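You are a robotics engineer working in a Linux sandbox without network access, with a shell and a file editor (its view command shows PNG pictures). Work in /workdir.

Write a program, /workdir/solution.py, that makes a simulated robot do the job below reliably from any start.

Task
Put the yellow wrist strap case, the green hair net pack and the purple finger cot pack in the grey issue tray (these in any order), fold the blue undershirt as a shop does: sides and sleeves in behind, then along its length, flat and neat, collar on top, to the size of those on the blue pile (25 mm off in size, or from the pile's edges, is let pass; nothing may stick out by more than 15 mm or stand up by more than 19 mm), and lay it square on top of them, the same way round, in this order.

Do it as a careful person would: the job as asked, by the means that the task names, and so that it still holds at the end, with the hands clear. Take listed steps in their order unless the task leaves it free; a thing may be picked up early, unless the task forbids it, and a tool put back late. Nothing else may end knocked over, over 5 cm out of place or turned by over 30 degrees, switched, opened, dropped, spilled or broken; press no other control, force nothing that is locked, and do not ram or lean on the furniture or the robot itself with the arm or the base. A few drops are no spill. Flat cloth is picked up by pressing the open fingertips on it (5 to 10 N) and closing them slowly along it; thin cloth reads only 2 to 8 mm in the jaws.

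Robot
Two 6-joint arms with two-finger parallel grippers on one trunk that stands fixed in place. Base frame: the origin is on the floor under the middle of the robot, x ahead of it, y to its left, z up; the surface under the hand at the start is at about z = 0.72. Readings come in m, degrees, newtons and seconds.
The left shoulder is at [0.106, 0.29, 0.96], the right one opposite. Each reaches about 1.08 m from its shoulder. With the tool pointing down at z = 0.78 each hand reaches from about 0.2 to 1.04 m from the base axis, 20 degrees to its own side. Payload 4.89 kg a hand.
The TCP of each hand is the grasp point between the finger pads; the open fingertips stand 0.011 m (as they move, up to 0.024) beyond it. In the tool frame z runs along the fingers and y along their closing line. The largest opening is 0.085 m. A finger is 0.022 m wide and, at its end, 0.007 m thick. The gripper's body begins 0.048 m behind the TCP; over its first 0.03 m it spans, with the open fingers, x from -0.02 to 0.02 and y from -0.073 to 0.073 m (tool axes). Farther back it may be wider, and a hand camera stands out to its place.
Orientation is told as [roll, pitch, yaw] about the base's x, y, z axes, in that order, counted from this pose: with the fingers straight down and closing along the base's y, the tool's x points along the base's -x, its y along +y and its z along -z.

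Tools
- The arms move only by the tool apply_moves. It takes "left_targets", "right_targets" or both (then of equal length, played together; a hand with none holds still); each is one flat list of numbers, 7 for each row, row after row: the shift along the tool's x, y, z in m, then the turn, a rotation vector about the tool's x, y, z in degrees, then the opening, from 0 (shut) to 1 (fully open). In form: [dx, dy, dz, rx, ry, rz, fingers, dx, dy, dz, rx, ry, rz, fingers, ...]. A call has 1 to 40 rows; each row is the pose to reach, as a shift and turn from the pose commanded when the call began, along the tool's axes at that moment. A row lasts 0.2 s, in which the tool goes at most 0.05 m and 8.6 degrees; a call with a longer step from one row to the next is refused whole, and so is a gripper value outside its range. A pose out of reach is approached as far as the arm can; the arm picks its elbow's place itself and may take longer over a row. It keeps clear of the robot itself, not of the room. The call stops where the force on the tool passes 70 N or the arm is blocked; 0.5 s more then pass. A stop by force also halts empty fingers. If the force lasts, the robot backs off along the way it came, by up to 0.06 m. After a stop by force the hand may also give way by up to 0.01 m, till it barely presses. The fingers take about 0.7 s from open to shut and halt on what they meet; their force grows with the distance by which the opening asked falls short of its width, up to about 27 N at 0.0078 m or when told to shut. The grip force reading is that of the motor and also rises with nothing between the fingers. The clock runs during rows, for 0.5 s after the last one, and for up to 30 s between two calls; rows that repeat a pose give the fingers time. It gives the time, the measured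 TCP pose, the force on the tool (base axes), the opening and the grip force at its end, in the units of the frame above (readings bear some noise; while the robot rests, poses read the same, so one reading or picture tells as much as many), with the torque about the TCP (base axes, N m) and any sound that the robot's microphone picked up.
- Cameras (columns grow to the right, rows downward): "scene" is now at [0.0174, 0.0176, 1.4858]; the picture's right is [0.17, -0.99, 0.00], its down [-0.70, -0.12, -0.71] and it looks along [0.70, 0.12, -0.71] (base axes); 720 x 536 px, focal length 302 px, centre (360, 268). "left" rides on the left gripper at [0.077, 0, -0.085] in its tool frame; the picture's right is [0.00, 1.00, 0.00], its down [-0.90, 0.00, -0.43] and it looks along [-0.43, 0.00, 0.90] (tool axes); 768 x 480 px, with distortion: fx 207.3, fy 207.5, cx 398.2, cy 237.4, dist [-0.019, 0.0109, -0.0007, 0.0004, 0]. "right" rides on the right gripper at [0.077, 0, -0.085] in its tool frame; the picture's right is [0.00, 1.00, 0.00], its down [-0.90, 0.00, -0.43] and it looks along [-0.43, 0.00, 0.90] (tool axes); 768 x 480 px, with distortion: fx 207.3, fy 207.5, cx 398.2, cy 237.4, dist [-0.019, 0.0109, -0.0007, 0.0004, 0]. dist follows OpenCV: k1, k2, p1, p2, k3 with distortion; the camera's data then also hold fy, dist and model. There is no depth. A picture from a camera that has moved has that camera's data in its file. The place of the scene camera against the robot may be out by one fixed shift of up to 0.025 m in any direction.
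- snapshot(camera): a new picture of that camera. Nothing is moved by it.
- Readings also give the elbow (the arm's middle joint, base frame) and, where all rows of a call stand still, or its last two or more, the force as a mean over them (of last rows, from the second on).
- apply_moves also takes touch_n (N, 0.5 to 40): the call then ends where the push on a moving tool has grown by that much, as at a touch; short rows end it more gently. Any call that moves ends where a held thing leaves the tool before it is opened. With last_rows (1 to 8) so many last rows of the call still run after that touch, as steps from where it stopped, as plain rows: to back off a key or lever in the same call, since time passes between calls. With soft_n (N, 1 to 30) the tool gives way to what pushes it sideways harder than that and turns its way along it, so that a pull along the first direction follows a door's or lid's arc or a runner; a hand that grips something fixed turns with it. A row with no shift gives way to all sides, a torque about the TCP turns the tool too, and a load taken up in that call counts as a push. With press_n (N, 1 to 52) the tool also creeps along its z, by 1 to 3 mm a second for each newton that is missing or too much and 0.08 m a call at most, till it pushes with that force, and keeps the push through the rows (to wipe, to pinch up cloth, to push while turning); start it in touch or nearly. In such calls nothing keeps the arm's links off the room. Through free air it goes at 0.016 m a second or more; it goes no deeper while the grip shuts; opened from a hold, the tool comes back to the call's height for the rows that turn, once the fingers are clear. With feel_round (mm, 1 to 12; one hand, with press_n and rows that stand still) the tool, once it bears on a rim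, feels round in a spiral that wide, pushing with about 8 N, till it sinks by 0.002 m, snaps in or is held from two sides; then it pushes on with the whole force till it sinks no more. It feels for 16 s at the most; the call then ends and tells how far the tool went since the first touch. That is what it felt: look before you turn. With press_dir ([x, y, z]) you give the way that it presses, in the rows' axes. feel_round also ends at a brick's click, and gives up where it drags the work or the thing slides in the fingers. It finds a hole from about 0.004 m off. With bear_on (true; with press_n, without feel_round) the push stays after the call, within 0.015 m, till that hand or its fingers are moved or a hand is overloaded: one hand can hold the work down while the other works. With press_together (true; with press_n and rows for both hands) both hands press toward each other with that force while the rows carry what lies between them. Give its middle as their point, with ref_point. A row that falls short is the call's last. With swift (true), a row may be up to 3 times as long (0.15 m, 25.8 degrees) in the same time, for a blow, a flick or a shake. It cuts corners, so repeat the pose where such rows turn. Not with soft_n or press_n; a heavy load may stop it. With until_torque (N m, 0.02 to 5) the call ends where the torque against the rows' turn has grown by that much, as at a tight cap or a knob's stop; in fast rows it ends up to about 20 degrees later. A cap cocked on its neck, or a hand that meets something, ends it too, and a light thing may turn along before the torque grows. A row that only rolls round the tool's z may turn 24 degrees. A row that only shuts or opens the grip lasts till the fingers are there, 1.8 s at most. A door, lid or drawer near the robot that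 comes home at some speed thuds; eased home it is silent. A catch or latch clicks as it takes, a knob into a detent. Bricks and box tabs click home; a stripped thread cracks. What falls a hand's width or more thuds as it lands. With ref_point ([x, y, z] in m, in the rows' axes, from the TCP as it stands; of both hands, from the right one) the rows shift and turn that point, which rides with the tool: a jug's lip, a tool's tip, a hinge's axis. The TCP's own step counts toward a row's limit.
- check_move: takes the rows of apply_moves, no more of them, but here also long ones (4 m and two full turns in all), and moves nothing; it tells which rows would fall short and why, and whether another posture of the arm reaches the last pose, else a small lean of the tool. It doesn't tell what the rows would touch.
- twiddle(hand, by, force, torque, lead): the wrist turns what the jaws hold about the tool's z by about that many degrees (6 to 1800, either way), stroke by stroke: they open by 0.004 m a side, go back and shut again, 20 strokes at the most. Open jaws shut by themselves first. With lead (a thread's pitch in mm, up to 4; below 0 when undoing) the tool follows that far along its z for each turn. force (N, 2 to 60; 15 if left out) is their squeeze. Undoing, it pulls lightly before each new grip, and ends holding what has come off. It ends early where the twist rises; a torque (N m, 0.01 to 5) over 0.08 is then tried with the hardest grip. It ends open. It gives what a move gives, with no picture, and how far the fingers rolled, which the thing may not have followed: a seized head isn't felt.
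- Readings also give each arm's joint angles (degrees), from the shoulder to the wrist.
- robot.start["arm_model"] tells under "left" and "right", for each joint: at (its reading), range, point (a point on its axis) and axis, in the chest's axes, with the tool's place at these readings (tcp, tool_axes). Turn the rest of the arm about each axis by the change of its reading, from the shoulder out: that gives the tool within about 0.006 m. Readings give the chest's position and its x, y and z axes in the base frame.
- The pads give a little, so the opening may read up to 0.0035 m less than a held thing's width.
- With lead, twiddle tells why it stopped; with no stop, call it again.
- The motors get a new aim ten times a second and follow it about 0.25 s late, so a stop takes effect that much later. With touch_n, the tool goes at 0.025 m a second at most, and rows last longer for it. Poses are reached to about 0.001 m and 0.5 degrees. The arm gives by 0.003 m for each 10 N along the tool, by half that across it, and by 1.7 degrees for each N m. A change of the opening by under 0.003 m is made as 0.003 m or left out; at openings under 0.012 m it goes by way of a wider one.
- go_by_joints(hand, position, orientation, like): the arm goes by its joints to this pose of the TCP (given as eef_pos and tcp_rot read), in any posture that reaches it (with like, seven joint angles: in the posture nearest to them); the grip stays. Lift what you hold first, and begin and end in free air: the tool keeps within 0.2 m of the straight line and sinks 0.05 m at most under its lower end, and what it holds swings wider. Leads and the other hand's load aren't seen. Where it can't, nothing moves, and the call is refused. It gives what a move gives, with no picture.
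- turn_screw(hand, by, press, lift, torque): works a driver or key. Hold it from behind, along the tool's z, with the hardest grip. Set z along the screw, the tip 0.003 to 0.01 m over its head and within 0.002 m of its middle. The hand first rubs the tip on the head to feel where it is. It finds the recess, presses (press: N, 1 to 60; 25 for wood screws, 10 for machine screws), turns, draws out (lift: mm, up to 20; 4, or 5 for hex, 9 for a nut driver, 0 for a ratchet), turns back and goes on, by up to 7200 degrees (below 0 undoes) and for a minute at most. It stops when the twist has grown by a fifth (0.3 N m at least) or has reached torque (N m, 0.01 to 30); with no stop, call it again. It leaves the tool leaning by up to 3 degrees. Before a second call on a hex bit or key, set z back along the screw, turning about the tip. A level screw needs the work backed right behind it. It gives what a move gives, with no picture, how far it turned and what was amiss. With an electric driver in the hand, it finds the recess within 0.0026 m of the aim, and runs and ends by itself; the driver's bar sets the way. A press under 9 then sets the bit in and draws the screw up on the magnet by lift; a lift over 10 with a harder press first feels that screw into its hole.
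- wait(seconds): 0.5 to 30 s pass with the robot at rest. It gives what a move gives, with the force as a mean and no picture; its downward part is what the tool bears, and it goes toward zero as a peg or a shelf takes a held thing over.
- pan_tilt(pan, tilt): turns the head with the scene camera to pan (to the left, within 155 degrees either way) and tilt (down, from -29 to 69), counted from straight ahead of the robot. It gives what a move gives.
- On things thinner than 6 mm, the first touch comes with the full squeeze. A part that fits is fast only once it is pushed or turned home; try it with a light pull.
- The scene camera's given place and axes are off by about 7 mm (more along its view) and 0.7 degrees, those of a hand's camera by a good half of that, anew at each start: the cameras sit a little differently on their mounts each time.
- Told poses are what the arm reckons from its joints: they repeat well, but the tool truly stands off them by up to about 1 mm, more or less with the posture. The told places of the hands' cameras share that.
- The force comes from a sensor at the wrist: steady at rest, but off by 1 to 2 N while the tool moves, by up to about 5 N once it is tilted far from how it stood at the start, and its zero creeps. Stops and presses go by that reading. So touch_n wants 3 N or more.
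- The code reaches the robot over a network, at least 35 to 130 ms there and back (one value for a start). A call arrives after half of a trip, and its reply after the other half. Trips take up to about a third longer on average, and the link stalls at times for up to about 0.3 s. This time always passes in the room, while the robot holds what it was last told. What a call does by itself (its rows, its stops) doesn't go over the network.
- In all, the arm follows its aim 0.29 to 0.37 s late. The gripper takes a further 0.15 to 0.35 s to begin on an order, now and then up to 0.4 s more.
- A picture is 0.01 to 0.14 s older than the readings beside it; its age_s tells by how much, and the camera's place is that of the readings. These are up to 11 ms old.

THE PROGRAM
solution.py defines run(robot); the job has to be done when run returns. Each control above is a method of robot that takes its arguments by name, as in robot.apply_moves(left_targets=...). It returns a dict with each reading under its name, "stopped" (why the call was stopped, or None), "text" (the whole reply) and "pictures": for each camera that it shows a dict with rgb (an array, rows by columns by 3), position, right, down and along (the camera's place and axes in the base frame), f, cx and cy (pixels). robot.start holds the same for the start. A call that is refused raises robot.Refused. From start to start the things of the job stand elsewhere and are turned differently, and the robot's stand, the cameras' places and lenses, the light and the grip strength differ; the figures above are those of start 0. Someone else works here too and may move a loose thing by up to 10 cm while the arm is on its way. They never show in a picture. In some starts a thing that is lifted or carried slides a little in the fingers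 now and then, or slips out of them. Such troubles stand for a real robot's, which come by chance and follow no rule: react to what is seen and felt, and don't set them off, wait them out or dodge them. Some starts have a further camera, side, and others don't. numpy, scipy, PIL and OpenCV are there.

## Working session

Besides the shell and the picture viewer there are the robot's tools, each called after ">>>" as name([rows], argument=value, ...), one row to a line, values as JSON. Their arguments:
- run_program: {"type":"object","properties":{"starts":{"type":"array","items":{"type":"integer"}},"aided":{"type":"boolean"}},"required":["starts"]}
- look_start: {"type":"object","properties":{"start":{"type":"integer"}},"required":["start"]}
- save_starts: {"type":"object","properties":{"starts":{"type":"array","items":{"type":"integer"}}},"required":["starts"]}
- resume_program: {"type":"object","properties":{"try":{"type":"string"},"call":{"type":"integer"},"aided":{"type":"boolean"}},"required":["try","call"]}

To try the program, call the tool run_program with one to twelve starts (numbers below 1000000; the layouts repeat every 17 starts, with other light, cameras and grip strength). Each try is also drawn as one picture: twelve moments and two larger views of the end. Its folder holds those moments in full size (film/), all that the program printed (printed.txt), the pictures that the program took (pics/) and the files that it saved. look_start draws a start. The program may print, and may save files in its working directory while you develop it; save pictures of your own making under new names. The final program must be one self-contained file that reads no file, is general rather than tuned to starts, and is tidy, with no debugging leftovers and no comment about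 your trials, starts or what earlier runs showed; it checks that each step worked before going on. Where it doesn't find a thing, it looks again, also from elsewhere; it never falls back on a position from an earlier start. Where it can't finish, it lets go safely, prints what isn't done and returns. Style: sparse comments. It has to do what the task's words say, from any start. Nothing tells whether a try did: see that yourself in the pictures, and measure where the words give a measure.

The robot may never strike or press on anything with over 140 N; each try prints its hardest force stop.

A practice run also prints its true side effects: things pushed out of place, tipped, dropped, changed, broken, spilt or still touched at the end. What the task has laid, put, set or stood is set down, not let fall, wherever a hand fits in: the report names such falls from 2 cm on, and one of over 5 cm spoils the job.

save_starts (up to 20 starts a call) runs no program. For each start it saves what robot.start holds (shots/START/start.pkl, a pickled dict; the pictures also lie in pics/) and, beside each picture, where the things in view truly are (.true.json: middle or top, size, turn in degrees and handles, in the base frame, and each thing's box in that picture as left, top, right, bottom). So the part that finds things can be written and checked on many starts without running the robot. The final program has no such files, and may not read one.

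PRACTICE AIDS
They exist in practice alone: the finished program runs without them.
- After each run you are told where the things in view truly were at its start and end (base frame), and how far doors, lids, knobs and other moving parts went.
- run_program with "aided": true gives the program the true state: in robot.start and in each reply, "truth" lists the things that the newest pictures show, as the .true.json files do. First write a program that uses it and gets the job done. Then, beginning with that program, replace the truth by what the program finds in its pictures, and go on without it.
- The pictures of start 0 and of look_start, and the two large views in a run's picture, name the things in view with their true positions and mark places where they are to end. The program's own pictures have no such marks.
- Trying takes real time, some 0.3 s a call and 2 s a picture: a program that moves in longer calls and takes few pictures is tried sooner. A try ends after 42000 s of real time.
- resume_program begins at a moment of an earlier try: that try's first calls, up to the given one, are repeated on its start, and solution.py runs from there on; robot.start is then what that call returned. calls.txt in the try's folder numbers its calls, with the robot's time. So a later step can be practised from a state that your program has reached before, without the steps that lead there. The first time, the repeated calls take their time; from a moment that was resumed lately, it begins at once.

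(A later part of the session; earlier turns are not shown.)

```bash
cd /workdir && head -c 29000 parts/f_shirt.py
```

```text
# ---------------------------------------------------------------- the shirt

ROUNDS = 4
HANG = 0.61
NECK_TO_FOLD, FLAP = 0.058, 0.1
LET_PASS, FOLDED_HEIGHT, STAND_UP = 0.025, 0.02, 0.019


class Shirt:
    """Spreads the shirt out along the table's front edge, collar to the left, folds it and lays it on the pile."""

    def __init__(self, bench):
        self.bench, self.arms, self.hands = bench, bench.arms, Hands(bench.arms)
        self.arms.obstacles = [bench.tray, bench.pile]
        self.pile_y = bench.pile.corners()[:, 1].max()
        self.mid_y = min(self.pile_y + 0.41, bench.left_end - 0.42)
        self.on_pile, self.face_up = False, True

    def outline(self, hand, xy, height=0.4, alone=False):
        return Outline(self.bench.look_at(hand, xy, height, alone=alone), self.bench.pile)

    def line(self, span, x, z, speed=0.24, tilt=0.0, skew=(0.0, 0.0)):
        """Carries the cloth taut along the table's edge; `skew` sets the right hand farther and higher."""
        half = math.sqrt(span ** 2 - norm(skew) ** 2) / 2
        left = self.mid_y + 0.3 if z < 0.45 else min(self.mid_y + 0.22, self.bench.left_end - 0.29)
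        self.hands.carry([x, left, z], [x + skew[0], left - 2 * half, z + skew[1]], speed, tilt)

    def comb(self, span, x, z, skew=0.0):
        """Lets the cloth hang in front of the table and draws it up over the edge."""
        self.line(span, -0.05, 0.4, 0.45, skew=(0, skew))
        self.line(span, -0.08, 0.08, 0.45, skew=(0, skew))
        self.arms.level(1)
        self.line(span, 0.05, 0.05, skew=skew * direction(25))
        self.line(span, x, z, skew=skew * direction(25))
        self.hands.check()

    def drape(self, hand):
        """Hangs the shirt from one hand and trails it along the table, to that hand's side."""
        hands, side = self.hands, SIDE[hand]
        start, end = (self.pile_y + 0.18, self.mid_y + 0.29) if hand == "left" else (min(self.mid_y + 0.08, 0.1), self.pile_y + 0.1)
        hands.haul({hand: hands.carrying(hand, [0.2, start, HANG + 0.15], -60 * side)}, 0.5)
        self.arms.level(2)
        hands.check([hand])
        hands.haul({hand: hands.carrying(hand, [0.2, start + 0.03 * side, HANG], -60 * side)}, 0.3)
        hands.haul({hand: hands.carrying(hand, [0.2, end, HANG - 0.4], -90 * side)}, 0.3)

    def put_down(self):
        """Lays what the hands hold on the table; tells which of them held it last."""
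        arms, hands = self.arms, self.hands
        arms.clear()
        hand = next(filter(hands.holds, HANDS[::-1]), None)
        hands.release([h for h in HANDS if h != hand and arms.pose(h).width < 0.03])
        if hand:
            arms.travel({OTHER[hand]: self.bench.resting(OTHER[hand])})
            self.drape(hand)
            self.lower(hand)
        return hand

    def lower(self, hand):
        hands = self.hands
        hands.haul({hand: hands.carrying(hand, at(hands.tip(hand), 0.05), hands.yaw(hand))})
        hands.release([hand])

    @retried
    def trail(self, hand, angle):
        """Picks the shirt up by its corner toward that heading and drapes it."""
        hands = self.hands
        corner = self.outline("right", [0.25, self.pile_y + 0.25], 0.44, alone=True).extreme(angle)
        shirt = self.outline(hand, corner + [0.03, 0.0], 0.33, alone=True)
        corner = shirt.extreme(angle)
        inward = shirt.inward(corner, 0.07)
        hands.pinch({hand: hands.touching(hand, corner + 0.03 * direction(inward), wrap(inward, 180), 0.035, 0.003)})
        self.arms.move(hand, by=0.085 * UP)
        self.drape(hand)

    @retried
    def take_diagonal(self):
        """Adds the trailing hem corner to the sleeve in the left hand, and spreads the shirt between the two."""
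        hands = self.hands
        for again in range(2):
            if again:
                hands.haul({"right": hands.carrying("right", [0.36, self.pile_y + 0.22, 0.06], hands.yaw("right"))})
                hands.release(["right"])
            corner = self.outline("right", [0.2, self.pile_y + 0.16], 0.36).extreme(-140)
            hands.scoop({"right": hands.scooping("right", corner, [50, 30, 70])})
            self.arms.move("right", by=0.05 * UP)
            self.line(0.58, 0.12, 0.52, 0.45)
            self.comb(hands.stretch(0.585, 0.76) - 0.015, 0.44, 0.16)
            if not Outline(self.bench.look("scene"), self.bench.pile).is_hem(210):
                break
        else:
            raise WrongEnd("the right hand does not get hold of the hem")
        hands.haul({"left": hands.carrying("left", at(hands.tip("left")[:2] - [0.02, 0.1], 0.07), -90)})
        hands.release(["left"])

    @retried
    def take_neck(self):
        """Changes the left hand's grip to the neck, above the right hand's hem corner, and lays the shirt out."""
        hands = self.hands
        tip, neck = self.outline("left", [0.2, self.mid_y + 0.03], 0.36).sleeve(210)
        seam = unit(tip - neck)
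        xy = neck + 0.025 * seam + 0.016 * across(seam)
        hands.pinch({"left": hands.touching("left", xy, heading(hands.tip("right")[:2] - xy), 0.035)})
        hands.carry([0.17, self.mid_y + 0.07, 0.68], [0.25, self.mid_y - 0.17, 0.2], 0.45)
        self.arms.level(2)
        self.line(0.54, 0.12, 0.5, 0.45, skew=(0, 0.1))
        span = hands.stretch(0.56, 0.7)
        self.comb(span - 0.01, 0.37, 0.07, np.interp(span, (0.56, 0.68), (0.03, 0.1)))
        hands.carry(at(hands.tip("left")[:2] - [0, 0.005], 0.045), at(hands.tip("right")[:2] + [0, 0.005], 0.03))
        hands.release()

    @retried
    def fold_far_side(self):
        """Picks the shirt up along the near side's fold and lays it out on its other face, that side folded in."""
        hands = self.hands
        shirt = self.outline("left", [0.24, self.mid_y + 0.2])
        tip, neck = shirt.sleeve(170)
        seam = unit(tip - neck)
        shoulder = shirt.inside(neck + 0.077 * seam, across(seam), 0.021)
        shirt = self.outline("right", [0.24, self.mid_y - 0.22])
        corner = shirt.extreme(240)
        side = unit(shirt.edge(corner + [0.1, 0.18], 180) - corner)
        hem = shirt.inside(corner - FLAP * across(side), side, 0.022)
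        if not 0.5 < norm(shoulder - hem) < 0.64:
            raise Trouble("the shirt does not lie at its full length")
        hands.pinch({"left": hands.touching("left", shoulder, -90, 0.05),
                     "right": hands.touching("right", hem, heading(side), 0.07)})
        span = hands.span()
        self.line(span, 0.2, 0.2, 0.4)
        self.line(span + 0.02, 0.15, 0.52, 0.45)
        span = hands.stretch(0.6, 0.68) - 0.02
        self.comb(span, 0.44, 0.07)
        self.line(span - 0.025, 0.49, 0.05, tilt=-20)
        hands.release()

    @retried
    def fold_near_side(self):
        """Draws the shirt to the table's edge by sleeve and hem corner, and folds them in."""
        hands = self.hands
        shirt = self.outline("left", [0.24, self.mid_y + 0.2])
        sleeve, neck = shirt.sleeve(165)
        inward = shirt.inward(sleeve)
        shirt = self.outline("right", [0.28, self.mid_y - 0.22], 0.44)
        corner = shirt.extreme(230)
        top = neck - [NECK_TO_FOLD, 0.03]
        bottom = shirt.edge(corner + [0.2, 0.1], 0) - [self.bench.pile.width - 0.012, 0]
        hands.scoop({"left": hands.scooping("left", sleeve, [np.clip(inward, -35, -5)], 0.03),
                     "right": hands.scooping("right", corner, [35, 20, 5], 0.035)})
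        over = across(unit(bottom - top))
        grips = np.array([hands.tip(h)[:2] for h in HANDS])
        flaps = (top - grips) @ over
        feet = grips + np.outer(flaps, over) + [0.03 - min(top[0], bottom[0]), 0]
        for part, rise, tilt in ((-1, 0, 20), (-0.55, 0.45, 10), (0.1, 0.65, 0), (0.65, 0.5, -20), (1, 0.03, -40)):
            hands.carry(*[at(foot + part * flap * over, 0.022 + rise * flap)
                          for foot, flap in zip(feet, flaps - [0.035 * (part > 0), 0])], 0.2, tilt)
        hands.check()
        hands.release()

    def take_edge(self, shirt, corners, hands, depth, thickness):
        """Scoops up the edge between two corners, close to them."""
        line, options = unit(corners["right"] - corners["left"]), {}
        for hand in hands:
            inner = corners[hand] + 0.022 * SIDE[hand] * line + depth * across(line)
            reach = np.clip(norm(shirt.edge(inner, heading(line) - 90) - inner), depth - 0.005, 0.07)
            options[hand] = self.hands.scooping(hand, inner - reach * across(line),
                                                heading(line) + 90 - np.array([0, 15, 30]) * SIDE[hand], reach, thickness)
        self.hands.scoop(options)

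    @retried
    def fold_length(self):
        """Lays the hem on the shoulders, away from the tray; gives the shoulders' corners, near and far."""
        hands = self.hands
        shoulders = self.outline("left", [0.18, self.mid_y + 0.22]).shoulders()
        shirt = self.outline("right", [0.18, self.mid_y - 0.22])
        self.take_edge(shirt, {"left": shirt.extreme(225), "right": shirt.extreme(-45)}, HANDS, 0.034, 0.008)
        span = hands.span() + 0.006
        length = norm(shoulders.mean(axis=0) - (hands.tip("left") + hands.tip("right"))[:2] / 2) - 0.024

        def hold(part, rise, tilt):
            line = unit(shoulders[1] - shoulders[0]) if part > 0.4 else direction(0)
            middle = shoulders.mean(axis=0) - (0.024 + (1 - part) * length) * across(line)
            hands.carry(*[at(middle + side * span / 2 * line, 0.005 + rise * length / 2) for side in SPAN], 0.24, tilt, 8)

        hold(0.25, 0.66, -10)
        shift = shoulders[1, 1] - max(self.bench.left_end - 0.45, self.pile_y + 0.36)
        if shift > 0:
            hold(0.39, 1.2, -10)
            shoulders = shoulders - [0, shift]
            hold(0.39, 1.25, -10)
        hold(0.47, 0.97, -10)
        hands.check()
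        shoulders = Outline(self.bench.look("left"), self.bench.pile).shoulders()
        for part, rise, tilt in ((0.56, 0.91, -15), (0.75, 0.62, -25), (0.91, 0.32, -35), (1, 0.08, -45)):
            hold(part, rise, (tilt, -10))
        hands.check()
        hands.wipe_off(HANDS, np.array([0.0, 0.045, -0.008]))
        return shoulders

    @retried
    def lay_on_pile(self, shoulders):
        """Turns the packet over by its shoulders and lays it on the pile."""
        hands, bench = self.hands, self.bench
        bench.measure_pile()
        pile = self.arms.obstacles[1] = bench.pile
        shirt = self.outline("left", shoulders.mean(axis=0) - [-0.04, 0.14], alone=True)
        packet = Box.around(shirt.view.before(shirt.points, 0.012), 0.03)
        along = across(unit(shoulders[1] - shoulders[0]))
        missing = HANDS
        for depth in (0.036, 0.048, 0.06):
            self.take_edge(shirt, dict(zip(HANDS, shoulders[::-1])), missing, depth, 0.014)
            missing = [h for h in HANDS if self.arms.width(h) < 0.006]
            if not missing:
                break
            hands.release(missing)
        else:
            raise Trouble("hem and shoulders do not come up together")
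        grips = np.array([hands.tip(h)[:2] for h in HANDS])
        goals = np.array([pile.point(v @ along + 0.008, -v @ across(along)) for v in grips - packet.xy])
        radius = (grips.mean(axis=0) - packet.xy) @ along + packet.length / 2
        span, turned = hands.span(), heading(goals[0] - goals[1])

        def hang(xy, z, line, tilt=0.0):
            hands.carry(at(xy + direction(line) * span / 2, z), at(xy - direction(line) * span / 2, z), 0.24, tilt, 8)

        line = heading(grips[0] - grips[1])
        for cos, sin in map(direction, (10, 25, 60, 90)):
            hang(grips.mean(axis=0) - radius * (1 - cos) * along, 0.01 + radius * sin, line)
        span -= 0.006
        short = next((v for v in np.outer(np.arange(0, 0.3, 0.01), -direction(pile.yaw - 32))
                      if hands.carrying("left", at(goals[0] + v - 0.03 * direction(turned), 0.09), turned)), None)
        if short is None:
            raise Trouble("the left hand does not reach the pile")
        foot = goals.mean(axis=0) + short - (radius + 0.01) * direction(pile.yaw)
        hang(grips.mean(axis=0) - radius * along, radius + 0.1, line + 20)
        hang(foot, radius + 0.1, turned)
        hands.check()
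        span -= np.clip((hands.tension() - 1) * 0.002, -0.002, 0.02)
        for cos, sin in map(direction, (85, 60, 35)):
            hang(foot + radius * cos * direction(pile.yaw), 0.01 + radius * sin, turned)
        hang(goals.mean(axis=0) + short, pile.height + 0.028, turned, -20)
        hands.check()
        hands.release(["left"])
        end = goals[1] - min(0.004, norm(short) / 8) * direction(turned)
        for part, rise in ((0.9, 0.05), (0.5, 0.05), (0.15, 0.045), (0, 0.024)):
            PEEK(self)
            hands.haul({"right": hands.carrying("right", at(end + part * short, pile.height + rise), hands.yaw("right"),
                                                30 * unit(pile.xy - end))}, 0.15)
        PEEK(self)
        hands.check(["right"])
        hands.wipe_off(["right"], at(0.05 * direction(pile.yaw - 8), 0))
        self.on_pile = True

    def survey(self):
        arms, pile, cameras = self.arms, self.bench.pile, []
        leans = [turn(at(direction(pile.yaw - 90), 0), lean) @ tool(pile.yaw + 90, -6) for lean in (0, 10, 20, 30)]
        for place in ((0.06, 0.025), (0.0, -0.035), (-0.06, 0.025)):
            poses = [Pose(at(pile.point(*place), pile.height + 0.33) - axes @ EYE, axes, JAW) for axes in leans]
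            arms.travel({"left": self.bench.resting("left"),
                         "right": next((pose for pose in poses if arms.reaches("right", pose)), poses[0])})
            arms.level(1)
            arms.play()
            cameras.append(self.bench.look("right").camera)
        return Relief(cameras, pile)

    def pat(self, place):
        """Presses on the folded shirt, at a place given along and across the pile."""
        arms, pile = self.arms, self.bench.pile
        room = np.array([pile.length / 2 - 0.025, pile.width / 2 - 0.018])
        pose = self.hands.carrying("right", at(pile.point(*np.clip(place, -room, room)), pile.height),
                                   pile.yaw + 90 * (room - np.abs(place)).argmin(), width=0.02)
        if pose:
            pose = pose.but(at(pose.p, tip_drop(pose.axes, pose.width) + pile.height + 0.007))
            arms.travel({"right": pose.but(by=0.045 * UP)})
            arms.go({"right": pose}, 0.12)
            arms.move("right")
            arms.move("right", by=0.045 * UP)

    def smooth(self):
        """Pats down what stands up, and measures the shirt against the pile."""
        pile, relief = self.bench.pile, self.survey()
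        for limit in (0.029, 0.034):
            lumps = sorted(relief.lumps(limit)[:6], key=heading)
            if not lumps:
                break
            for place in lumps:
                self.pat(place)
            relief = self.survey()
        edges = relief.bounds() * SPAN[:, None] - [pile.length / 2, pile.width / 2]
        self.face_up = relief.printed
        if not self.face_up:
            raise Trouble("the collar is not on top")
        if max(np.abs(edges).max(), np.abs(edges.sum(axis=0)).max()) > LET_PASS:
            raise Trouble("the folded shirt does not match the pile's edges")
        if relief.lumps(FOLDED_HEIGHT + STAND_UP):
            raise Trouble("the folded shirt does not lie flat")

    @retried
    def take_off_pile(self):
        pile = self.bench.pile
        xy = pile.point(0.1, 0.08 if self.face_up else -0.08)
        self.hands.pinch({"right": self.hands.touching("right", xy, pile.yaw, 0.04, pile.height + 0.008)})
        self.arms.move("right", by=0.1 * UP, speed=0.2)
        self.hands.haul({"right": self.hands.carrying("right", at(pile.xy, 0.45), pile.yaw)})
        self.hands.check(["right"])
        self.on_pile = False

    def start_over(self, wrong_end):
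        """Hangs the shirt by what was its lowest corner, till the left hand holds a sleeve."""
        if self.on_pile:
            self.take_off_pile()
            wrong_end = True
        hand = self.put_down()
        if not hand:
            hand = "right"
            self.trail(hand, -130)
            self.lower(hand)
        self.trail("left", -90 * SIDE[hand])
        if (hand == "right") == wrong_end:
            self.lower("left")
            self.trail("left", -90)

    def fold_and_lay(self):
        self.bench.robot.pan_tilt(pan=0, tilt=35)
        failure = None
        for _ in range(ROUNDS):
            try:
                if failure:
                    print(f"Starting the shirt over: {failure}.")
                    self.start_over(isinstance(failure, WrongEnd))
                else:
                    self.trail("left", 120)
                self.take_diagonal()
                self.take_neck()
                self.fold_far_side()
                self.fold_near_side()
                self.lay_on_pile(self.fold_length())
                return self.smooth()
            except Trouble as trouble:
                failure = trouble
        raise failure
```

```bash
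cd /workdir && cat parts/b_see.py
```

```text
# ---------------------------------------------------------------- pictures

# Ranges of ln(B/R) and of ln(G/sqrt(RB)) after white balance.
HUES = {
    "blue": ((0.25, 1.3), (-0.16, 0.2)),
    "yellow": ((-9.0, -0.55), (0.05, 9.0)),
    "green": ((-0.4, 9.0), (0.24, 9.0)),
    "purple": ((0.0, 9.0), (-9.0, -0.22)),
}
PACKS = ("yellow", "green", "purple")
PACK_HEIGHT, TRAY_HEIGHT, TRAY_FLOOR = 0.028, 0.035, 0.004
TOP_SEAM = 0.33
BALL = np.vstack([CUBE / 3 ** 0.5, np.eye(3), -np.eye(3)]) * 1.2


def disc(radius):
    return cv2.getStructuringElement(cv2.MORPH_ELLIPSE, (2 * radius + 1,) * 2)


def grown(mask, radius):
    return cv2.dilate(mask.astype(np.uint8), disc(radius)) > 0


def opened(mask, radius):
    return cv2.morphologyEx(mask.astype(np.uint8), cv2.MORPH_OPEN, disc(radius)) > 0


def blobs(mask, least):
    """The connected parts of at least that many pixels, the largest first."""
    count, labels, stats, _ = cv2.connectedComponentsWithStats(mask.astype(np.uint8))
    order = sorted(range(1, count), key=lambda i: -stats[i, cv2.CC_STAT_AREA])
    return [labels == i for i in order if stats[i, cv2.CC_STAT_AREA] >= least]


def border(mask):
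    contours, _ = cv2.findContours(mask.astype(np.uint8), cv2.RETR_EXTERNAL, cv2.CHAIN_APPROX_NONE)
    return max(contours, key=cv2.contourArea)[:, 0]


def hull(points):
    return points[cv2.convexHull(points.astype(np.float32), returnPoints=False)[:, 0]]


def outside(polygon, points):
    """How far the points lie outside a convex, counter-clockwise polygon."""
    sides = np.roll(polygon, -1, axis=0) - polygon
    normals = sides[:, ::-1] * [1, -1] / np.linalg.norm(sides, axis=1, keepdims=True).clip(1e-9)
    return (points @ normals.T - (polygon * normals).sum(axis=1)).max(axis=-1)


class Box:
    """Stands on the table; its length runs along the heading `yaw`."""

    def __init__(self, x, y, yaw, length, width, height):
        self.xy, self.yaw, self.length, self.width, self.height = np.array([x, y]), yaw, length, width, height

    @classmethod
    def around(cls, points, height):
        (x, y), (a, b), yaw = cv2.minAreaRect((points * 1000).astype(np.float32))
        return cls(x / 1000, y / 1000, wrap(yaw + 90 * (b > a), 180), max(a, b) / 1000, min(a, b) / 1000, height)

    def placed(self, xy, yaw):
        return Box(*xy, yaw, self.length, self.width, self.height)

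    def point(self, along, aside):
        return self.xy + along * direction(self.yaw) + aside * direction(self.yaw + 90)

    def corners(self):
        return np.array([self.point(a * self.length / 2, b * self.width / 2) for a, b, _ in CUBE[:4]])

    def outside(self, points):
        return outside(self.corners(), np.asarray(points)[..., :2])

    def shadow(self, eye):
        """What the box hides of the table from that eye."""
        foot = self.corners()
        return hull(np.vstack([foot, eye[:2] + (foot - eye[:2]) * eye[2] / (eye[2] - self.height)]))


class Camera:
    """A picture and the place it was taken from; `shift` and `spin`, in the camera's axes, correct that place."""

    def __init__(self, arms, name, picture, shift=np.zeros(3), spin=np.zeros(3)):
        self.arms, self.name, self.picture = arms, name, picture
        self.rgb = cv2.GaussianBlur(np.float32(picture["rgb"]), (0, 0), 0.6) + 2
        self.axes = np.array([picture[k] for k in ("right", "down", "along")]) @ arms.frame
        self.eye = arms.local(picture["position"]) + shift @ self.axes
        self.axes = Rotation.from_rotvec(spin).as_matrix().T @ self.axes

    def project(self, points):
        c = self.picture
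        q = (points - np.float32(self.eye)) @ np.float32(self.axes.T)
        x, y = (np.clip(q[..., i] / q[..., 2].clip(0.003), -6, 6) for i in (0, 1))
        k1, k2, p1, p2, k3 = [0.0] * 5 if c.get("dist") is None else c["dist"]
        r = np.minimum(x * x + y * y, 6)
        x, y = x * k + 2 * p1 * x * y + p2 * (r + 2 * x * x), y * k + 2 * p2 * x * y + p1 * (r + 2 * y * y)
        return np.stack([c["f"] * x + c["cx"], (c.get("fy") or c["f"]) * y + c["cy"]], -1).astype(np.float32)

    def mount_error(self):
        """The shift that makes the outline of the hand's own open fingertips fit its picture."""
        pose = self.arms.measured(self.name)
        half, tip = pose.width / 2, tip_drop(TOOL_DOWN, pose.width)
        pad = np.array([[0.011, half + 0.007, tip], [0.011, half, tip], [-0.011, half, tip],
                        [-0.011, half, tip - 0.035]])
        rim = np.linspace(pad[:-1], pad[1:], 8, axis=1)[:, 1:-1]
        rim = pose.p + np.vstack([rim, rim * [1, -1, 1]]) @ pose.axes.T
        sides = self.project(rim[:, -1]) - self.project(rim[:, 0])
        normals = np.array([across(unit(v)) * (1 if i < 3 else -1) for i, v in enumerate(sides)])
        slope = np.dstack(np.gradient(cv2.GaussianBlur(np.sqrt(self.rgb.max(axis=2)), (0, 0), 1.2))[::-1])
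        best = np.zeros(3)
        for step in (0.0015, 0.0003):
            shifts = best + np.mgrid[-7:8, -7:8, -7:8].reshape(3, -1).T * step
            pixels = self.project(rim.reshape(-1, 3) - (shifts @ self.axes)[:, None])
            rise = cv2.remap(slope, pixels, None, cv2.INTER_LINEAR) * np.repeat(normals, rim.shape[1], axis=0)
            best = shifts[rise.sum(axis=(1, 2)).argmax()]
        return best

    def robot_mask(self):
        mask = np.zeros(self.rgb.shape[:2], np.uint8)
        solids = []
        for hand in HANDS:
            pose = self.arms.measured(hand)
            slack = 0.0 if hand == self.name else 0.008 if self.name in HANDS else 0.03
            solids += pose.solids(slack)
            balls = self.arms.balls(hand, pose)
            for ball in [] if balls is None else balls[:60 if hand == self.name else 90]:
                solids.append(ball[:3] + BALL * (ball[3] + slack))
        for solid in solids:
            if (solid.mean(axis=0) - self.eye) @ self.axes[2] > 0.01:
                cv2.fillConvexPoly(mask, hull(self.project(solid)).astype(np.int32), 1)
        return mask


class View:
    """A picture, redrawn as a map of the table, or of the plane at the height `floor`."""

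    def __init__(self, camera, x=(-0.1, 0.76), y=(-1.0, 0.8), step=0.002, floor=0.0):
        self.camera, self.eye, self.step = camera, camera.eye - floor * UP, step
        self.corner = np.array([x[0], y[0]])
        self.grid = np.stack(np.meshgrid(np.arange(*x, step), np.arange(*y, step)), -1).astype(np.float32)
        pixels = camera.project(np.insert(self.grid, 2, floor, axis=2))
        self.seen = cv2.remap(1 - camera.robot_mask(), pixels, None, cv2.INTER_NEAREST) > 0
        rgb = cv2.remap(camera.rgb, pixels, None, cv2.INTER_LINEAR, borderMode=cv2.BORDER_REPLICATE)
        bright = rgb[::4, ::4][self.seen[::4, ::4]]
        if len(bright) < 100:
            raise Trouble(f"the {camera.name} camera does not see the table")
        bright = bright[bright.min(axis=1) >= np.percentile(bright.min(axis=1), 65)]
        self.rgb = rgb / np.median(bright, axis=0)
        red, green, blue = cv2.split(np.log(cv2.GaussianBlur(self.rgb, (0, 0), 0.7)))
        self.cool, self.verdant = blue - red, green - (red + blue) / 2
        self.light = self.rgb.mean(axis=2)

    def mask(self, colour):
        (a, b), (c, d) = HUES[colour]
        return self.seen & (a < self.cool) & (self.cool < b) & (c < self.verdant) & (self.verdant < d) & (self.light > 0.1)

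    def sample(self, image, points):
        cells = (np.asarray(points) - self.corner) / self.step
        return ndimage.map_coordinates(np.float32(image), np.moveaxis(cells[..., ::-1], -1, 0), order=1)

    def behind(self, xy, height):
        """Where on the map a point at that height shows."""
        return self.eye[:2] + (xy - self.eye[:2]) / (1 - height / self.eye[2])

    def before(self, xy, height):
        return self.eye[:2] + (xy - self.eye[:2]) * (1 - height / self.eye[2])

    def outline(self, mask):
        """The mask's border on the table, and where it is a true edge of the thing."""
        cells = border(mask)
        return self.corner + cells * self.step, ~grown(~self.seen, 2)[cells[:, 1], cells[:, 0]]

    def covered_by(self, box, margin):
        return outside(box.shadow(self.eye), self.grid) < margin

    def fit_box(self, mask, height):
        """The box whose outline the mask shows, and the misfit."""
        solid = cv2.fillConvexPoly(np.zeros(mask.shape, np.uint8), hull(np.argwhere(mask)[:, ::-1]), 1)
        points, true = self.outline((solid > 0) & self.seen)
        if true.mean() < 0.85:
            return None, math.inf
        guess = Box.around(self.before(points, height / 2), height)

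        def misfit(values):
            return outside(Box(*values, height).shadow(self.eye), points[true][::2]) + self.step / 2

        fit = min((optimize.least_squares(misfit, start, loss="soft_l1", f_scale=0.002,
                                          x_scale=[1, 1, 1000, 1, 1], max_nfev=30)
                   for start in ([*guess.xy, guess.yaw + spin, guess.length, guess.width]
                                 for spin in (0, 45, 90, -45))), key=lambda fit: fit.cost)
        return Box.around(Box(*fit.x, height).corners(), height), float(np.abs(fit.fun).mean())

    def sharpen(self, box, image, reach):
        """Moves each side of the box's top to where the image rises most steeply outward."""
        offsets, fits = np.arange(-reach, reach, 0.0005), []
        for yaw in box.yaw + np.arange(-5, 5.1, 0.5):
            strength, ends = 0.0, []
            for k, (size, span) in enumerate([(box.length, box.width), (box.width, box.length)] * 2):
                normal = direction(yaw + 90 * k)
                side = box.xy + np.linspace(-0.4, 0.4, 25)[:, None] * span * across(normal)
                points = self.behind(side + (size / 2 + offsets)[:, None, None] * normal, box.height)
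                rise = ndimage.gaussian_filter1d(self.sample(image, points), 2, axis=0, order=1)
                rise = (rise * (self.sample(self.seen, points).min(axis=0) > 0.5)).mean(axis=1) - 1e-6 * np.abs(offsets)
                strength += rise.max()
                ends.append(size / 2 + offsets[rise.argmax()])
            xy = box.xy + (direction(yaw) * (ends[0] - ends[2]) + direction(yaw + 90) * (ends[1] - ends[3])) / 2
            fits.append((strength, Box(*xy, yaw, ends[0] + ends[2], ends[1] + ends[3], box.height)))
        return max(fits, key=lambda fit: fit[0])[1]


def find_edge(view, headings):
    """A table's edge: its strength, the heading of its inward normal and its offset along that."""
    things = grown(opened(view.mask("blue"), 2), 8)
    level = cv2.GaussianBlur(np.where(view.seen & ~things, view.rgb.min(axis=2), np.nan), (0, 0), 1.2)
    slope = np.nan_to_num(np.stack(np.gradient(level)[::-1], -1))
    strong = np.linalg.norm(slope, axis=2) > 0.006
    points, slope = view.grid[strong], slope[strong]
    best = (0.0, None, None)
    for angle in headings:
        depth, rise = points @ direction(angle), slope @ direction(angle)
        votes = ndimage.gaussian_filter1d(np.histogram(depth, 2000, (-1, 1), weights=rise)[0], 3)
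        best = max(best, (votes.max(), angle, votes.argmax() / 1000 - 0.9995), key=lambda b: b[0])
    return best


def find_pack(view, colour):
    mask = view.mask(colour) & (view.grid[..., 0] > (0.007 if colour == "green" else -0.05))
    for blob in blobs(grown(mask, 2), 0.0008 / view.step ** 2)[:3]:
        box, misfit = view.fit_box(blob & mask, PACK_HEIGHT)
        if misfit < 0.004 and 0.055 < box.length < 0.11 and 0.018 < box.width < 0.068:
            return box
    return None


def find_tray(view):
    table = cv2.medianBlur(np.uint8(np.where(view.seen & (view.grid[..., 0] > 0), view.light, 1).clip(0, 2) * 120), 151)
    dark = view.seen & (view.light * 120 < 0.6 * table) & (view.grid[..., 0] > 0.01)
    for colour in HUES:
        dark &= ~grown(opened(view.mask(colour), 2), 8 if colour == "blue" else 2) & ~view.mask(colour)
    dark = opened(dark, 1)
    for blob in blobs(grown(dark, 3), 1500)[:5]:
        box, misfit = view.fit_box(blob & dark, TRAY_HEIGHT)
        if misfit < 0.006 and 0.17 < box.length < 0.26 and 0.11 < box.width < 0.18:
            return view.sharpen(box, np.log(np.minimum(view.rgb.max(axis=2), 0.85)), 0.02)
    return None


def find_pile(view, height, near=None):
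    """The pile's top shirt, headed toward its collar."""
    blue = view.mask("blue") & (not near or view.covered_by(near, 0.03))
    fits = [view.fit_box(grown(blob, 4) & blue, height) for blob in blobs(opened(ndimage.binary_fill_holes(blue), 8), 10000)]
    box, misfit = min(fits + [(None, math.inf)], key=lambda fit: fit[1])
    if misfit > 0.004:
        return None
    rough = np.abs(ndimage.gaussian_laplace(view.light, 1.5))
    patch = np.mgrid[0.012:0.06:0.002, -0.06:0.06:0.002].reshape(2, -1).T
    ends = np.array([[box.point(end * (box.length / 2 - a), b) for a, b in patch] for end in (1, -1)])
    marks = view.sample(rough, view.behind(ends, height)).mean(axis=1)
    box.yaw = wrap(box.yaw + 180 * marks.argmax())
    return box


class Outline:
    """The outline of the shirt on the table, clockwise."""

    def __init__(self, view, pile):
        parts = blobs(opened(view.mask("blue"), 1) & ~view.covered_by(pile, 0.014), 0.015 / view.step ** 2)
        if not parts:
            raise Trouble("the shirt is not to be seen")
        self.view, self.mask = view, ndimage.binary_fill_holes(parts[0])
        points, true = view.outline(self.mask)
        self.points = view.before(ndimage.gaussian_filter1d(points, 1, axis=0, mode="wrap"), 0.004)[true]
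        if len(self.points) < 100:
            raise Trouble("the shirt is hidden")

    def extreme(self, angle):
        return self.points[(self.points @ direction(angle)).argmax()]

    def inward(self, point, radius=0.05):
        """The heading from a point of the outline into the cloth."""
        near = self.mask & (np.linalg.norm(self.view.grid - point, axis=2) < radius)
        return heading(self.view.grid[near].mean(axis=0) - point)

    def edge(self, point, angle):
        """Where the outline is last crossed on the way from a point along a heading."""
        way, offsets = direction(angle), self.points - point
        ahead = offsets[np.abs(offsets @ across(way)) < 0.005] @ way
        if not len(ahead):
            raise Trouble("an edge of the shirt is not to be seen")
        return point + ahead.max() * way

    def inside(self, point, inward, depth):
        """The place that deep inside the edge which runs by the point."""
        return self.edge(point + 0.05 * inward, heading(-inward)) + depth * inward

    def shoulders(self):
        """The near and far corner beside the collar, once both sides are folded in."""
        top = self.extreme(90)[1]
        x = self.points[self.points[:, 1] > top - 0.1, 0].mean()
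        upper, lower = (np.array([self.edge(np.array([x, y]), angle) for angle in (180, 0)]) for y in (top - 0.08, top - 0.19))
        along = unit((upper - lower).sum(axis=0))
        return upper + np.outer((self.points @ along).max() - 0.03 - upper @ along, along)

    def onward(self, angle):
        """The outline from its corner toward that heading on, and how far it has got from there."""
        points = np.roll(self.points, -(self.points @ direction(angle)).argmax(), axis=0)
        return points, np.maximum.accumulate(np.linalg.norm(points - points[0], axis=1))

    def is_hem(self, angle):
        """Whether a long straight edge begins at the corner toward that heading."""
        points, reach = self.onward(angle)
        edge = points[reach < 0.42] - points[0]
        return reach[-1] > 0.42 and np.abs(edge @ across(unit(edge[-1]))).max() < 0.016

    def sleeve(self, angle):
        """The tip of the sleeve that points along the heading, and the end of its top seam at the neck."""
        points, reach = self.onward(angle)
        options = [i for i in np.flatnonzero(np.abs(reach - TOP_SEAM + 0.02) < 0.065) if i < len(points) - 12]
        if not options:
            raise Trouble("no sleeve lies spread out")
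        neck = max(options, key=lambda i: (points[i] - points[i - 12]) @ across(unit(points[i + 12] - points[i - 12])))
        bulge = (points[:neck] - points[0]) @ across(unit(points[neck] - points[0]))
        if bulge.min() < -0.02 or bulge.max() > 0.05:
            raise Trouble("no sleeve lies spread out")
        return points[0], points[neck]


class Relief:
    """Heights over the pile's top, from pictures taken side by side; the cells run along and across the pile."""

    STEP = 0.00125

    def __init__(self, cameras, pile):
        self.cells = np.moveaxis(np.mgrid[-0.23:0.23:self.STEP, -0.19:0.19:self.STEP], 0, -1)
        xy = np.float32(pile.point(self.cells[..., :1], self.cells[..., 1:]))
        blur = lambda image, sigma: cv2.GaussianBlur(image, (0, 0), sigma)
        layers = [np.dstack([np.log(np.float32(c.picture["rgb"]).mean(axis=2) + 2), 1 - c.robot_mask()]) for c in cameras]

        def likeness(height):
            grains = []
            for camera, layer in zip(cameras, layers):
                pixels = camera.project(np.insert(xy, 2, pile.height + height, axis=2))
                grey, seen = cv2.split(cv2.remap(layer, pixels, None, cv2.INTER_CUBIC))
                grain = (blur(grey, 0.8) - blur(grey, 3)) * (blur(seen, 3) > 0.99)
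                grains.append(grain / np.sqrt(blur(grain ** 2, 3) + 1e-6))
            return blur(sum(a * b for a, b in itertools.combinations(grains, 2)), 5)

        heights = np.arange(-0.03, 0.08, 0.002)
        scores = ndimage.gaussian_filter1d(np.array([likeness(h) for h in heights]), 0.7, axis=0)
        self.height = heights[cv2.medianBlur(np.uint8(scores.argmax(axis=0)), 13)]
        self.cloth = (scores.max(axis=0) > 0.5) & (self.height > 0.005)
        for view in map(View, cameras):
            self.cloth &= view.sample(view.mask("blue") | ~view.seen, view.behind(xy, pile.height + self.height[..., None])) > 0.5
        parts = blobs(opened(self.cloth, 4), 0.03 / self.STEP ** 2)
        if not parts:
            raise Trouble("the shirt is not to be seen on the pile")
        self.cloth = parts[0]
        grey = cv2.remap(layers[1][..., 0], cameras[1].project(np.dstack([xy, pile.height + self.height])), None, cv2.INTER_LINEAR)
        chest = (np.abs(self.cells - [-0.02, 0]) < [0.06, 0.08]).all(axis=2)
        self.printed = (cv2.morphologyEx(blur(grey, 1), cv2.MORPH_BLACKHAT, disc(12))[chest] > 0.2).mean() > 0.025

    def lumps(self, limit):
        """The places that stand higher than that, the highest first."""
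        height, found = self.height * ~grown(~self.cloth, 4), []
        while height.max() > limit:
            found.append(self.cells[np.unravel_index(cv2.blur(height, (3, 3)).argmax(), height.shape)])
            height[np.linalg.norm(self.cells - found[-1], axis=2) < 0.045] = 0
        return found

    def bounds(self, part=True):
        """The cloth's least and greatest place along and across the pile."""
        return np.percentile(self.cells[self.cloth & part], (0.3, 99.7), axis=0)
```

```bash
cd /workdir && cat parts/d_bench.py; ls dev runs | head -150; nproc
```

```text
# ---------------------------------------------------------------- the bench

EYE = np.array([0.077, 0.0, -0.085])
LOOK_LEANS = (10, -5, 20, 30, 40, 50)
TRAY_LEANS = (0, 15, 28, 38, 46)


class Bench:
    """Finds the table, the tray and the pile, and points the cameras."""

    def __init__(self, robot):
        self.robot, self.arms = robot, Arms(robot)
        self.mount = {h: [Camera(self.arms, h, robot.start["pictures"][h]).mount_error()] for h in HANDS}
        self.left_end = self.tray = self.pile = None

    def look(self, name, **window):
        picture = self.robot.snapshot(camera=name)["pictures"][name]
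        return View(Camera(self.arms, name, picture, *self.mount.get(name, ())), **window)

    def calibrate(self, hand, xy, height=0.4):
        """Finds the tilt of a hand's camera from two pictures of one place, taken a third of a turn apart."""
        arms, maps = self.arms, []
        turns = [tool(arms.bearing(hand, xy) + spin) for spin in (-60, 60)]
        poses = [Pose(at(xy, height) - axes @ EYE, axes, JAW) for axes in turns]
        if not all(arms.reaches(hand, pose) for pose in poses):
            return
        for pose in poses:
            arms.travel({hand: pose})
            arms.level(1)
            arms.play()
            view = self.look(hand, x=xy[0] + SPAN * 0.18, y=xy[1] + SPAN * 0.18, step=0.001)
            maps.append(np.float32(ndimage.gaussian_laplace(view.light, 3) * ~grown(~view.seen, 12)))
        moved = (np.array(cv2.minMaxLoc(cv2.matchTemplate(maps[0], maps[1][25:-25, 25:-25], cv2.TM_CCORR))[3]) - 25) / 1000
        error = turns[1][:, :2] @ np.linalg.solve((turns[0] - turns[1])[:2, :2], moved)
        spin, camera = np.cross(UP, error) / pose.p[2], view.camera
        self.mount[hand] = [self.mount[hand][0] + camera.axes @ np.cross(spin, camera.eye - pose.p), camera.axes @ spin]

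    def vantage(self, hand, xy, height=0.44, leans=LOOK_LEANS, other=None):
        """A pose from which the hand's camera has xy in the part of its picture that is free of fingers."""
        arms = self.arms
        for lean in leans:
            for yaw in (0, arms.bearing(hand, xy)):
                axes = tool(yaw, lean)
                eye = at(xy - direction(yaw) * height * math.tan(math.radians(lean + 10)), height)
                pose = Pose(eye - axes @ EYE, axes, JAW)
                if arms.reaches(hand, pose) and arms.gap({hand: pose, OTHER[hand]: other or arms.pose(OTHER[hand])}, False) > 0.018:
                    return pose
        raise Trouble(f"the {hand} camera cannot be brought to look at {np.round(xy, 2)}")

    def look_at(self, hand, xy, height=0.44, leans=LOOK_LEANS, alone=False, **window):
        """Looks with a hand's camera; with `alone`, the other hand goes out of the way."""
        goals = {OTHER[hand]: self.resting(OTHER[hand])} if alone else {}
        goals[hand] = self.vantage(hand, np.array(xy), height, leans, goals.get(OTHER[hand]))
        self.arms.travel(goals)
        self.arms.level(1)
        self.arms.play()
        return self.look(hand, **window)

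    def resting(self, hand):
        base = self.arms.base[hand][:2]
        way = np.array([0.1, self.left_end - (0.25 if hand == "left" else 1.15)]) - base
        xy = base + unit(way) * np.clip(norm(way), 0.45, 0.55)
        return Pose(at(xy, 0.33), tool(heading(way), 10), JAW)

    def find_table(self):
        arms = self.arms
        for name in ("right", "left", "scene"):
            view = self.look(name, x=(-0.1, 1.1), y=(-0.9, 0.7))
            strength, angle, depth = find_edge(view, np.arange(-70, 70, 0.5))
            if strength > 12:
                break
        else:
            raise Trouble("the table's edge is not to be seen")
        arms.set_frame(arms.origin + at(direction(angle) * depth, 0), turn(UP, angle))
        self.find_ends(("right", "scene", "left"), (0.3, 0.9))

    def find_ends(self, names, y):
        strength, _, offset = max(find_edge(self.look(name, x=(0.0, 0.6), y=y), [-90]) for name in names)
        if strength < 3:
            raise Trouble("the table's left end is not to be seen")
        self.left_end, self.arms.walls = -offset, WALL_GAP * SPAN - offset - [TABLE_WIDTH, 0]

    def find_pile(self):
        arms = self.arms
        arms.travel({"left": self.resting("left")})
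        for xy in ([0.3, self.left_end - 1.0], [0.4, self.left_end - 1.1], [0.35, self.left_end - 0.8]):
            pile = find_pile(self.look_at("right", xy, 0.55), 0.05)
            if pile:
                break
        else:
            raise Trouble("the pile is not to be seen")
        axes = tool(arms.bearing("right", pile.xy))
        arms.travel({"right": Pose(at(pile.point(-0.05, 0), 0.12), axes, 0.03)})
        arms.play()
        arms.move("right", by=-0.09 * UP, speed=0.2)
        arms.play(touch_n=3)
        pile.height = arms.measured("right").p[2] - tip_drop(axes, 0.03)
        arms.move("right", by=0.06 * UP)
        self.pile = pile
        self.calibrate("right", pile.point(-0.1, 0.07))
        self.calibrate("left", np.array([min(0.1, arms.base["left"][0] + 0.75), self.left_end - 0.29]))
        self.find_ends(["left"], self.left_end + SPAN * 0.08)
        self.measure_pile()

    def measure_pile(self):
        for height in (0.44, 0.55):
            pile = find_pile(self.look_at("right", self.pile.xy + [0.06, 0], height, alone=True), self.pile.height, self.pile)
            if pile:
                self.pile = pile
                return
        raise Trouble("the pile cannot be measured")


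# ---------------------------------------------------------------- packs

class Packs:
    """Puts the three packs in the tray."""

    def __init__(self, bench):
        self.bench, self.arms = bench, bench.arms
        self.area = np.array([0.28, bench.left_end - 0.27])
        self.hand = min(HANDS, key=lambda h: norm(self.area - self.arms.base[h][:2]))
        self.found, self.home = {}, None

    def take_stock(self):
        """Finds the tray and the packs that are not in it, or that lie in the way of the others there."""
        bench, tray, stowed, astray, self.found = self.bench, None, set(), {}, {}
        for offset, height in (([0, 0], 0.46), ([0.15, 0], 0.36), ([-0.1, 0], 0.33), ([0.05, -0.15], 0.4)):
            view = bench.look_at(self.hand, self.area + offset, height, y=(bench.left_end - 0.8, bench.left_end))
            tray = find_tray(view) or tray
            for colour in set(PACKS) - stowed:
                if tray and (view.mask(colour) & (tray.outside(view.before(view.grid, 0.03)) < -0.008)).sum() > 60:
                    stowed.add(colour)
                pack = find_pack(view, colour)
                if pack and tray and tray.outside(pack.corners()).max() > 0.01:
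                    self.found[colour] = pack
                elif pack and tray and norm(pack.xy - self.slot(colour, tray)) > 0.015:
                    astray[colour] = pack
            missing = [colour + " pack" for colour in PACKS if colour not in stowed | set(self.found)]
            if not missing:
                bench.tray, self.found = tray, self.found and (astray or self.found)
                return
        raise Trouble("not to be seen: " + (", ".join(missing) if tray else "the tray"))

    def stow(self):
        bench, other = self.bench, OTHER[self.hand]
        self.arms.travel({other: bench.vantage(other, self.area - [0, 0.45]) if other == "right" else bench.resting(other)})
        for _ in range(14):
            self.take_stock()
            if not self.found:
                return
            self.measure_tray()
            ready = [colour for colour in self.found if self.plan(colour)]
            if ready:
                self.carry(max(ready, key=self.room))
            elif not self.bring_tray_near():
                raise Trouble("a pack or its place in the tray is out of reach")
        raise Trouble("the packs do not stay in the tray")

    def room(self, colour):
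        """Free space for the fingers beside a pack."""
        pack = self.found[colour]
        others = [box for name, box in self.found.items() if name != colour]
        sides = [pack.point(a, b) for a in SPAN * 0.015 for b in SPAN * pack.width / 2]
        return min(np.abs(box.outside(sides)).min() for box in others + [self.bench.tray])

    def slot(self, colour, tray):
        """The widest pack lies in the tray's near half, the others side by side behind it."""
        return tray.point(*{"yellow": (-0.048, 0.005), "green": (0.046, 0.0262), "purple": (0.047, -0.0312)}[colour])

    @staticmethod
    def hold(xy, yaw, lean, width, cant=0.0):
        axes = turn(at(direction(yaw), 0), cant) @ tool(yaw, lean)
        return Pose(at(xy, 0.019 + abs(cant) / 4000) - 0.012 * axes[:, 2], axes, width)

    def within_reach(self, pose):
        return all(self.arms.reaches(self.hand, pose.but(by=UP * z)) for z in (-0.01, 0.1))

    def plan(self, colour):
        """The grip's yaw and cant at the pack, its yaw at the tray and its lean; None if there is none."""
        pack, tray = self.found[colour], self.bench.tray
        for cant, lean in itertools.product((0, 12, -12), (0, 12, -12, 22, -25, -35)):
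            options = []
            for pick, place in itertools.product((pack.yaw, pack.yaw + 180), (tray.yaw, tray.yaw + 180)):
                poses = [self.hold(pack.xy, pick, lean, JAW, cant), self.hold(self.slot(colour, tray), place, lean, JAW)]
                rolls = [self.arms.roll(self.hand, pose) for pose in poses]
                if all(map(self.within_reach, poses)):
                    options.append((abs(rolls[0] - rolls[1]) + abs(rolls[0]) / 2, pick, cant, place, lean))
            if options:
                return min(options)[1:]
        return None

    def pick(self, colour):
        arms, hand = self.arms, self.hand
        for _ in range(3):
            pack, plan = self.found[colour], self.plan(colour)
            if not plan:
                return None
            yaw, cant, place, lean = plan
            pose = self.hold(pack.xy, yaw, lean, JAW, cant)
            arms.travel({hand: pose.but(by=-0.085 * pose.axes[:, 2])})
            arms.level(1)
            arms.play()
            view = self.bench.look(hand, x=pack.xy[0] + SPAN * 0.17, y=pack.xy[1] + SPAN * 0.17, step=0.001)
            seen = find_pack(view, colour)
            if not seen:
                return None
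            self.found[colour] = seen
            if norm(seen.xy - pack.xy) < 0.015 and abs(wrap(seen.yaw - yaw, 180)) < 12:
                break
        else:
            return None
        opening = min(JAW, seen.width + 2 * np.clip(self.room(colour) - 0.014, 0.005, 0.012))
        pose = self.hold(seen.xy, yaw + wrap(seen.yaw - yaw, 180), lean, opening, cant)
        arms.go({hand: pose.but(by=0.028 * UP)}, 0.2, rows=3)
        arms.play()
        arms.go({hand: pose}, 0.2)
        if arms.play(touch_n=6):
            arms.move(hand, by=0.05 * UP)
            return self.nudge(colour)
        arms.move(hand, width=seen.width - 0.004)
        arms.move(hand, rows=1)
        arms.play()
        return (place, lean) if arms.squeezes(hand) else self.let_go(opening)

    def let_go(self, opening):
        self.arms.move(self.hand, width=opening)
        self.arms.move(self.hand, rows=1)
        self.arms.move(self.hand, by=0.06 * UP, speed=0.15)
        self.arms.play()

    def carry(self, colour):
        arms, hand, bench = self.arms, self.hand, self.bench
        grip = self.pick(colour)
        if not grip:
            return
        origin, opening = arms.pose(hand), arms.width(hand) + 0.007
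        goal = self.hold(self.slot(colour, bench.tray), *grip, origin.width).but(by=TRAY_FLOOR * UP)
        arms.move(hand, by=0.046 * UP, speed=0.15)
        for place in (goal, origin):
            arms.move(hand, rows=1)
            arms.go({hand: place.but(at(place.p, origin.p[2] + 0.046))}, 0.24)
            if arms.play() or not arms.squeezes(hand):
                break
            if place is goal and self.tray_moved():
                continue
            arms.move(hand, by=at(-self.slide(colour, place), 0))
            arms.move(hand, at(arms.pose(hand).p, place.p[2] + 0.005), speed=0.2)
            if not arms.play(touch_n=3):
                arms.move(hand, by=-0.005 * UP)
                break
            if place is origin or arms.pose(hand).p[2] < place.p[2] + 0.02:
                arms.move(hand, by=-0.003 * UP)
                break
            arms.move(hand, at(place.p, origin.p[2] + 0.046))
        self.let_go(opening)

    def slide(self, colour, place):
        """How far the pack that hangs over its place has slid in the fingers."""
        pack, xy, along = self.found[colour], (place.p + 0.012 * place.axes[:, 2])[:2], unit(place.axes[:2, 0])
        view = self.bench.look(self.hand, x=xy[0] + SPAN * 0.1, y=xy[1] + SPAN * 0.1, step=0.001, floor=0.046)
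        seen = view.grid[opened(view.mask(colour), 2)] @ along
        due = Box(*xy, heading(along), pack.length, pack.width, PACK_HEIGHT).shadow(view.eye) @ along
        return along * (np.clip(seen.max() - due.max(), -0.03, 0.03) if len(seen) else 0.0)

    def nudge(self, colour):
        """Slides a pack that the fingers cannot get around, with their tips on its top."""
        arms, hand, pack, tray = self.arms, self.hand, self.found[colour], self.bench.tray
        others = [box for box in (*self.found.values(), tray) if box is not pack]
        way = pack.xy - min(others, key=lambda box: box.outside(pack.xy)).xy
        if tray.outside(pack.xy) < 0:
            way = self.slot(colour, tray) - pack.xy
        poses = [self.hold(pack.xy, arms.bearing(hand, pack.xy), lean, 0.012) for lean in (0, 15, 30)]
        pose = next((pose for pose in poses if arms.reaches(hand, pose.but(by=0.1 * UP))), poses[-1])
        arms.travel({hand: pose.but(by=0.07 * UP)})
        arms.play()
        arms.go({hand: pose.but(by=0.01 * UP)}, 0.2)
        if arms.play(touch_n=3):
            arms.move(hand, by=-0.001 * UP)
            arms.move(hand, by=at(unit(way) * min(norm(way), 0.03), 0), speed=0.05)
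        arms.move(hand, by=0.05 * UP)

    def tray_moved(self):
        """Whether the other hand's camera sees bare table where the tray's floor should be."""
        tray = self.bench.tray
        view = self.bench.look(OTHER[self.hand], y=(tray.xy[1] - 0.6, tray.xy[1] + 0.2))
        bare = opened(view.seen & (view.light > 0.8), 10)
        return (bare & (tray.outside(view.grid) < -0.005)).sum() * view.step ** 2 > 0.0015

    def rim(self, tray, lean):
        """The fingers astride the tray's right wall."""
        axes = tool(tray.yaw, lean)
        return Pose(at(tray.point(0.034 - tray.length / 2, 0.0015 - tray.width / 2), 0.012 + tip_drop(axes, 0)), axes, 0.028)

    def lean_for(self, *trays, leans=TRAY_LEANS):
        return next((lean for lean in leans
                     if all(self.arms.reaches(self.hand, self.rim(tray, lean).but(by=z * UP))
                            for tray in trays for z in (0, 0.06))), None)

    def bring_tray_near(self):
        tray = self.bench.tray
        spots = sorted(itertools.product(np.arange(0.3, 0.55, 0.01), self.bench.left_end - np.arange(0.14, 0.35, 0.02)),
                       key=lambda xy: norm(xy - tray.xy))
        for place in (tray.placed(xy, self.arms.bearing(self.hand, xy)) for xy in spots):
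            clear = all(place.outside(pack.corners()).min() > 0.03 for pack in self.found.values())
            slots = [self.slot(colour, place) + 0.015 for colour in PACKS]
            if clear and all(self.within_reach(self.hold(xy, place.yaw, 22, JAW)) for xy in slots):
                return self.move_tray(place)
        return False

    def parking(self):
        """A place for the tray that leaves the table's front part to the shirt."""
        tray = self.bench.tray
        places = (tray.placed([x, self.bench.left_end - 0.15], 0) for x in np.arange(0.66, tray.xy[0], -0.01))
        return next((place for place in places if self.lean_for(tray, place, leans=TRAY_LEANS[:-1]) is not None), tray)

    def measure_tray(self):
        bench, xy = self.bench, self.bench.tray.xy
        bench.tray = find_tray(bench.look_at(self.hand, xy, 0.3, x=(0.1, 0.79), y=xy[1] + SPAN * 0.25)) or bench.tray
        return bench.tray

    def move_tray(self, goal):
        arms, hand, bench = self.arms, self.hand, self.bench
        for _ in range(4):
            tray = self.measure_tray()
            lean = self.lean_for(tray, goal)
            if lean is None or norm(tray.xy - goal.xy) < 0.015 and abs(tray.yaw - goal.yaw) < 8:
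                break
            pose = self.rim(tray, lean)
            arms.travel({hand: pose.but(by=0.06 * UP)})
            arms.go({hand: pose.but(by=0.03 * UP)}, 0.2)
            arms.play()
            arms.go({hand: pose}, 0.2)
            if not arms.play(touch_n=5):
                arms.move(hand, width=0.0)
                arms.play()
            if 0.0008 < arms.width(hand) < 0.008:
                arms.go({hand: self.rim(goal, lean).but(width=0.0, by=0.001 * UP)}, 0.12)
                self.home, bench.tray = self.home or tray, goal
            self.let_go(pose.width)
        return norm(bench.tray.xy - goal.xy) < 0.03
dev:
base0.py
both.sh
calls.py
cam.py
cloth.py
cmp.py
core_old.py
dry.py
e1.py
e2.py
e3.py
e4.py
e5.py
e6.py
e_common.py
ed.py
f1.py
f2.py
f3.py
f_bag.py
f_lay.py
face.py
fake.py
fin.py
fm.py
g0.py
jit.py
kin.py
kin2.py
lay.py
layouts.pkl
lib.py
load.py
load1.txt
load2.txt
log.txt
m0.py
m1.py
m2.py
mklay.py
mont.py
p1.py
p2.py
p3.py
park.py
pk.py
pr.py
pt.py
pv.py
raw.py
rp.py
rv.py
sh.py
sho.py
st.py
states.py
t1.py
t2.py
t3.py
t4.py
two.sh
x1.py
x2.py
x3.py
x4.py
z.py
zm.py

runs:
002_start0
003_start10
003_start11
003_start4
004_start10
004_start4
005_start4
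006_start4
007_start4
008_start4
009_start4
010_start4
011_start4
012_start4
013_start0
013_start7
014_start0
014_start7
015_start1
015_start21
016_start21
017_start21
018_start21
019_start21
020_start21
021_start21
022_start21
023_start21
024_start21
025_start21
026_start21
027_start21
028_start21
029_start21
030_start21
031_start21
032_start21
033_start21
034_start21
035_start21
036_start18
036_start38
037_start18
037_start38
038_start18
038_start38
039_start24
039_start38
040_start35
040_start41
041_start17
041_start29
042_start29
043_start17
044_start29
045_start17
046_start29
047_start29
048_start29
049_start34
049_start36
049_start37
049_start39
050_start36
051_start36
052_start36
053_start36
054_start34
2
```

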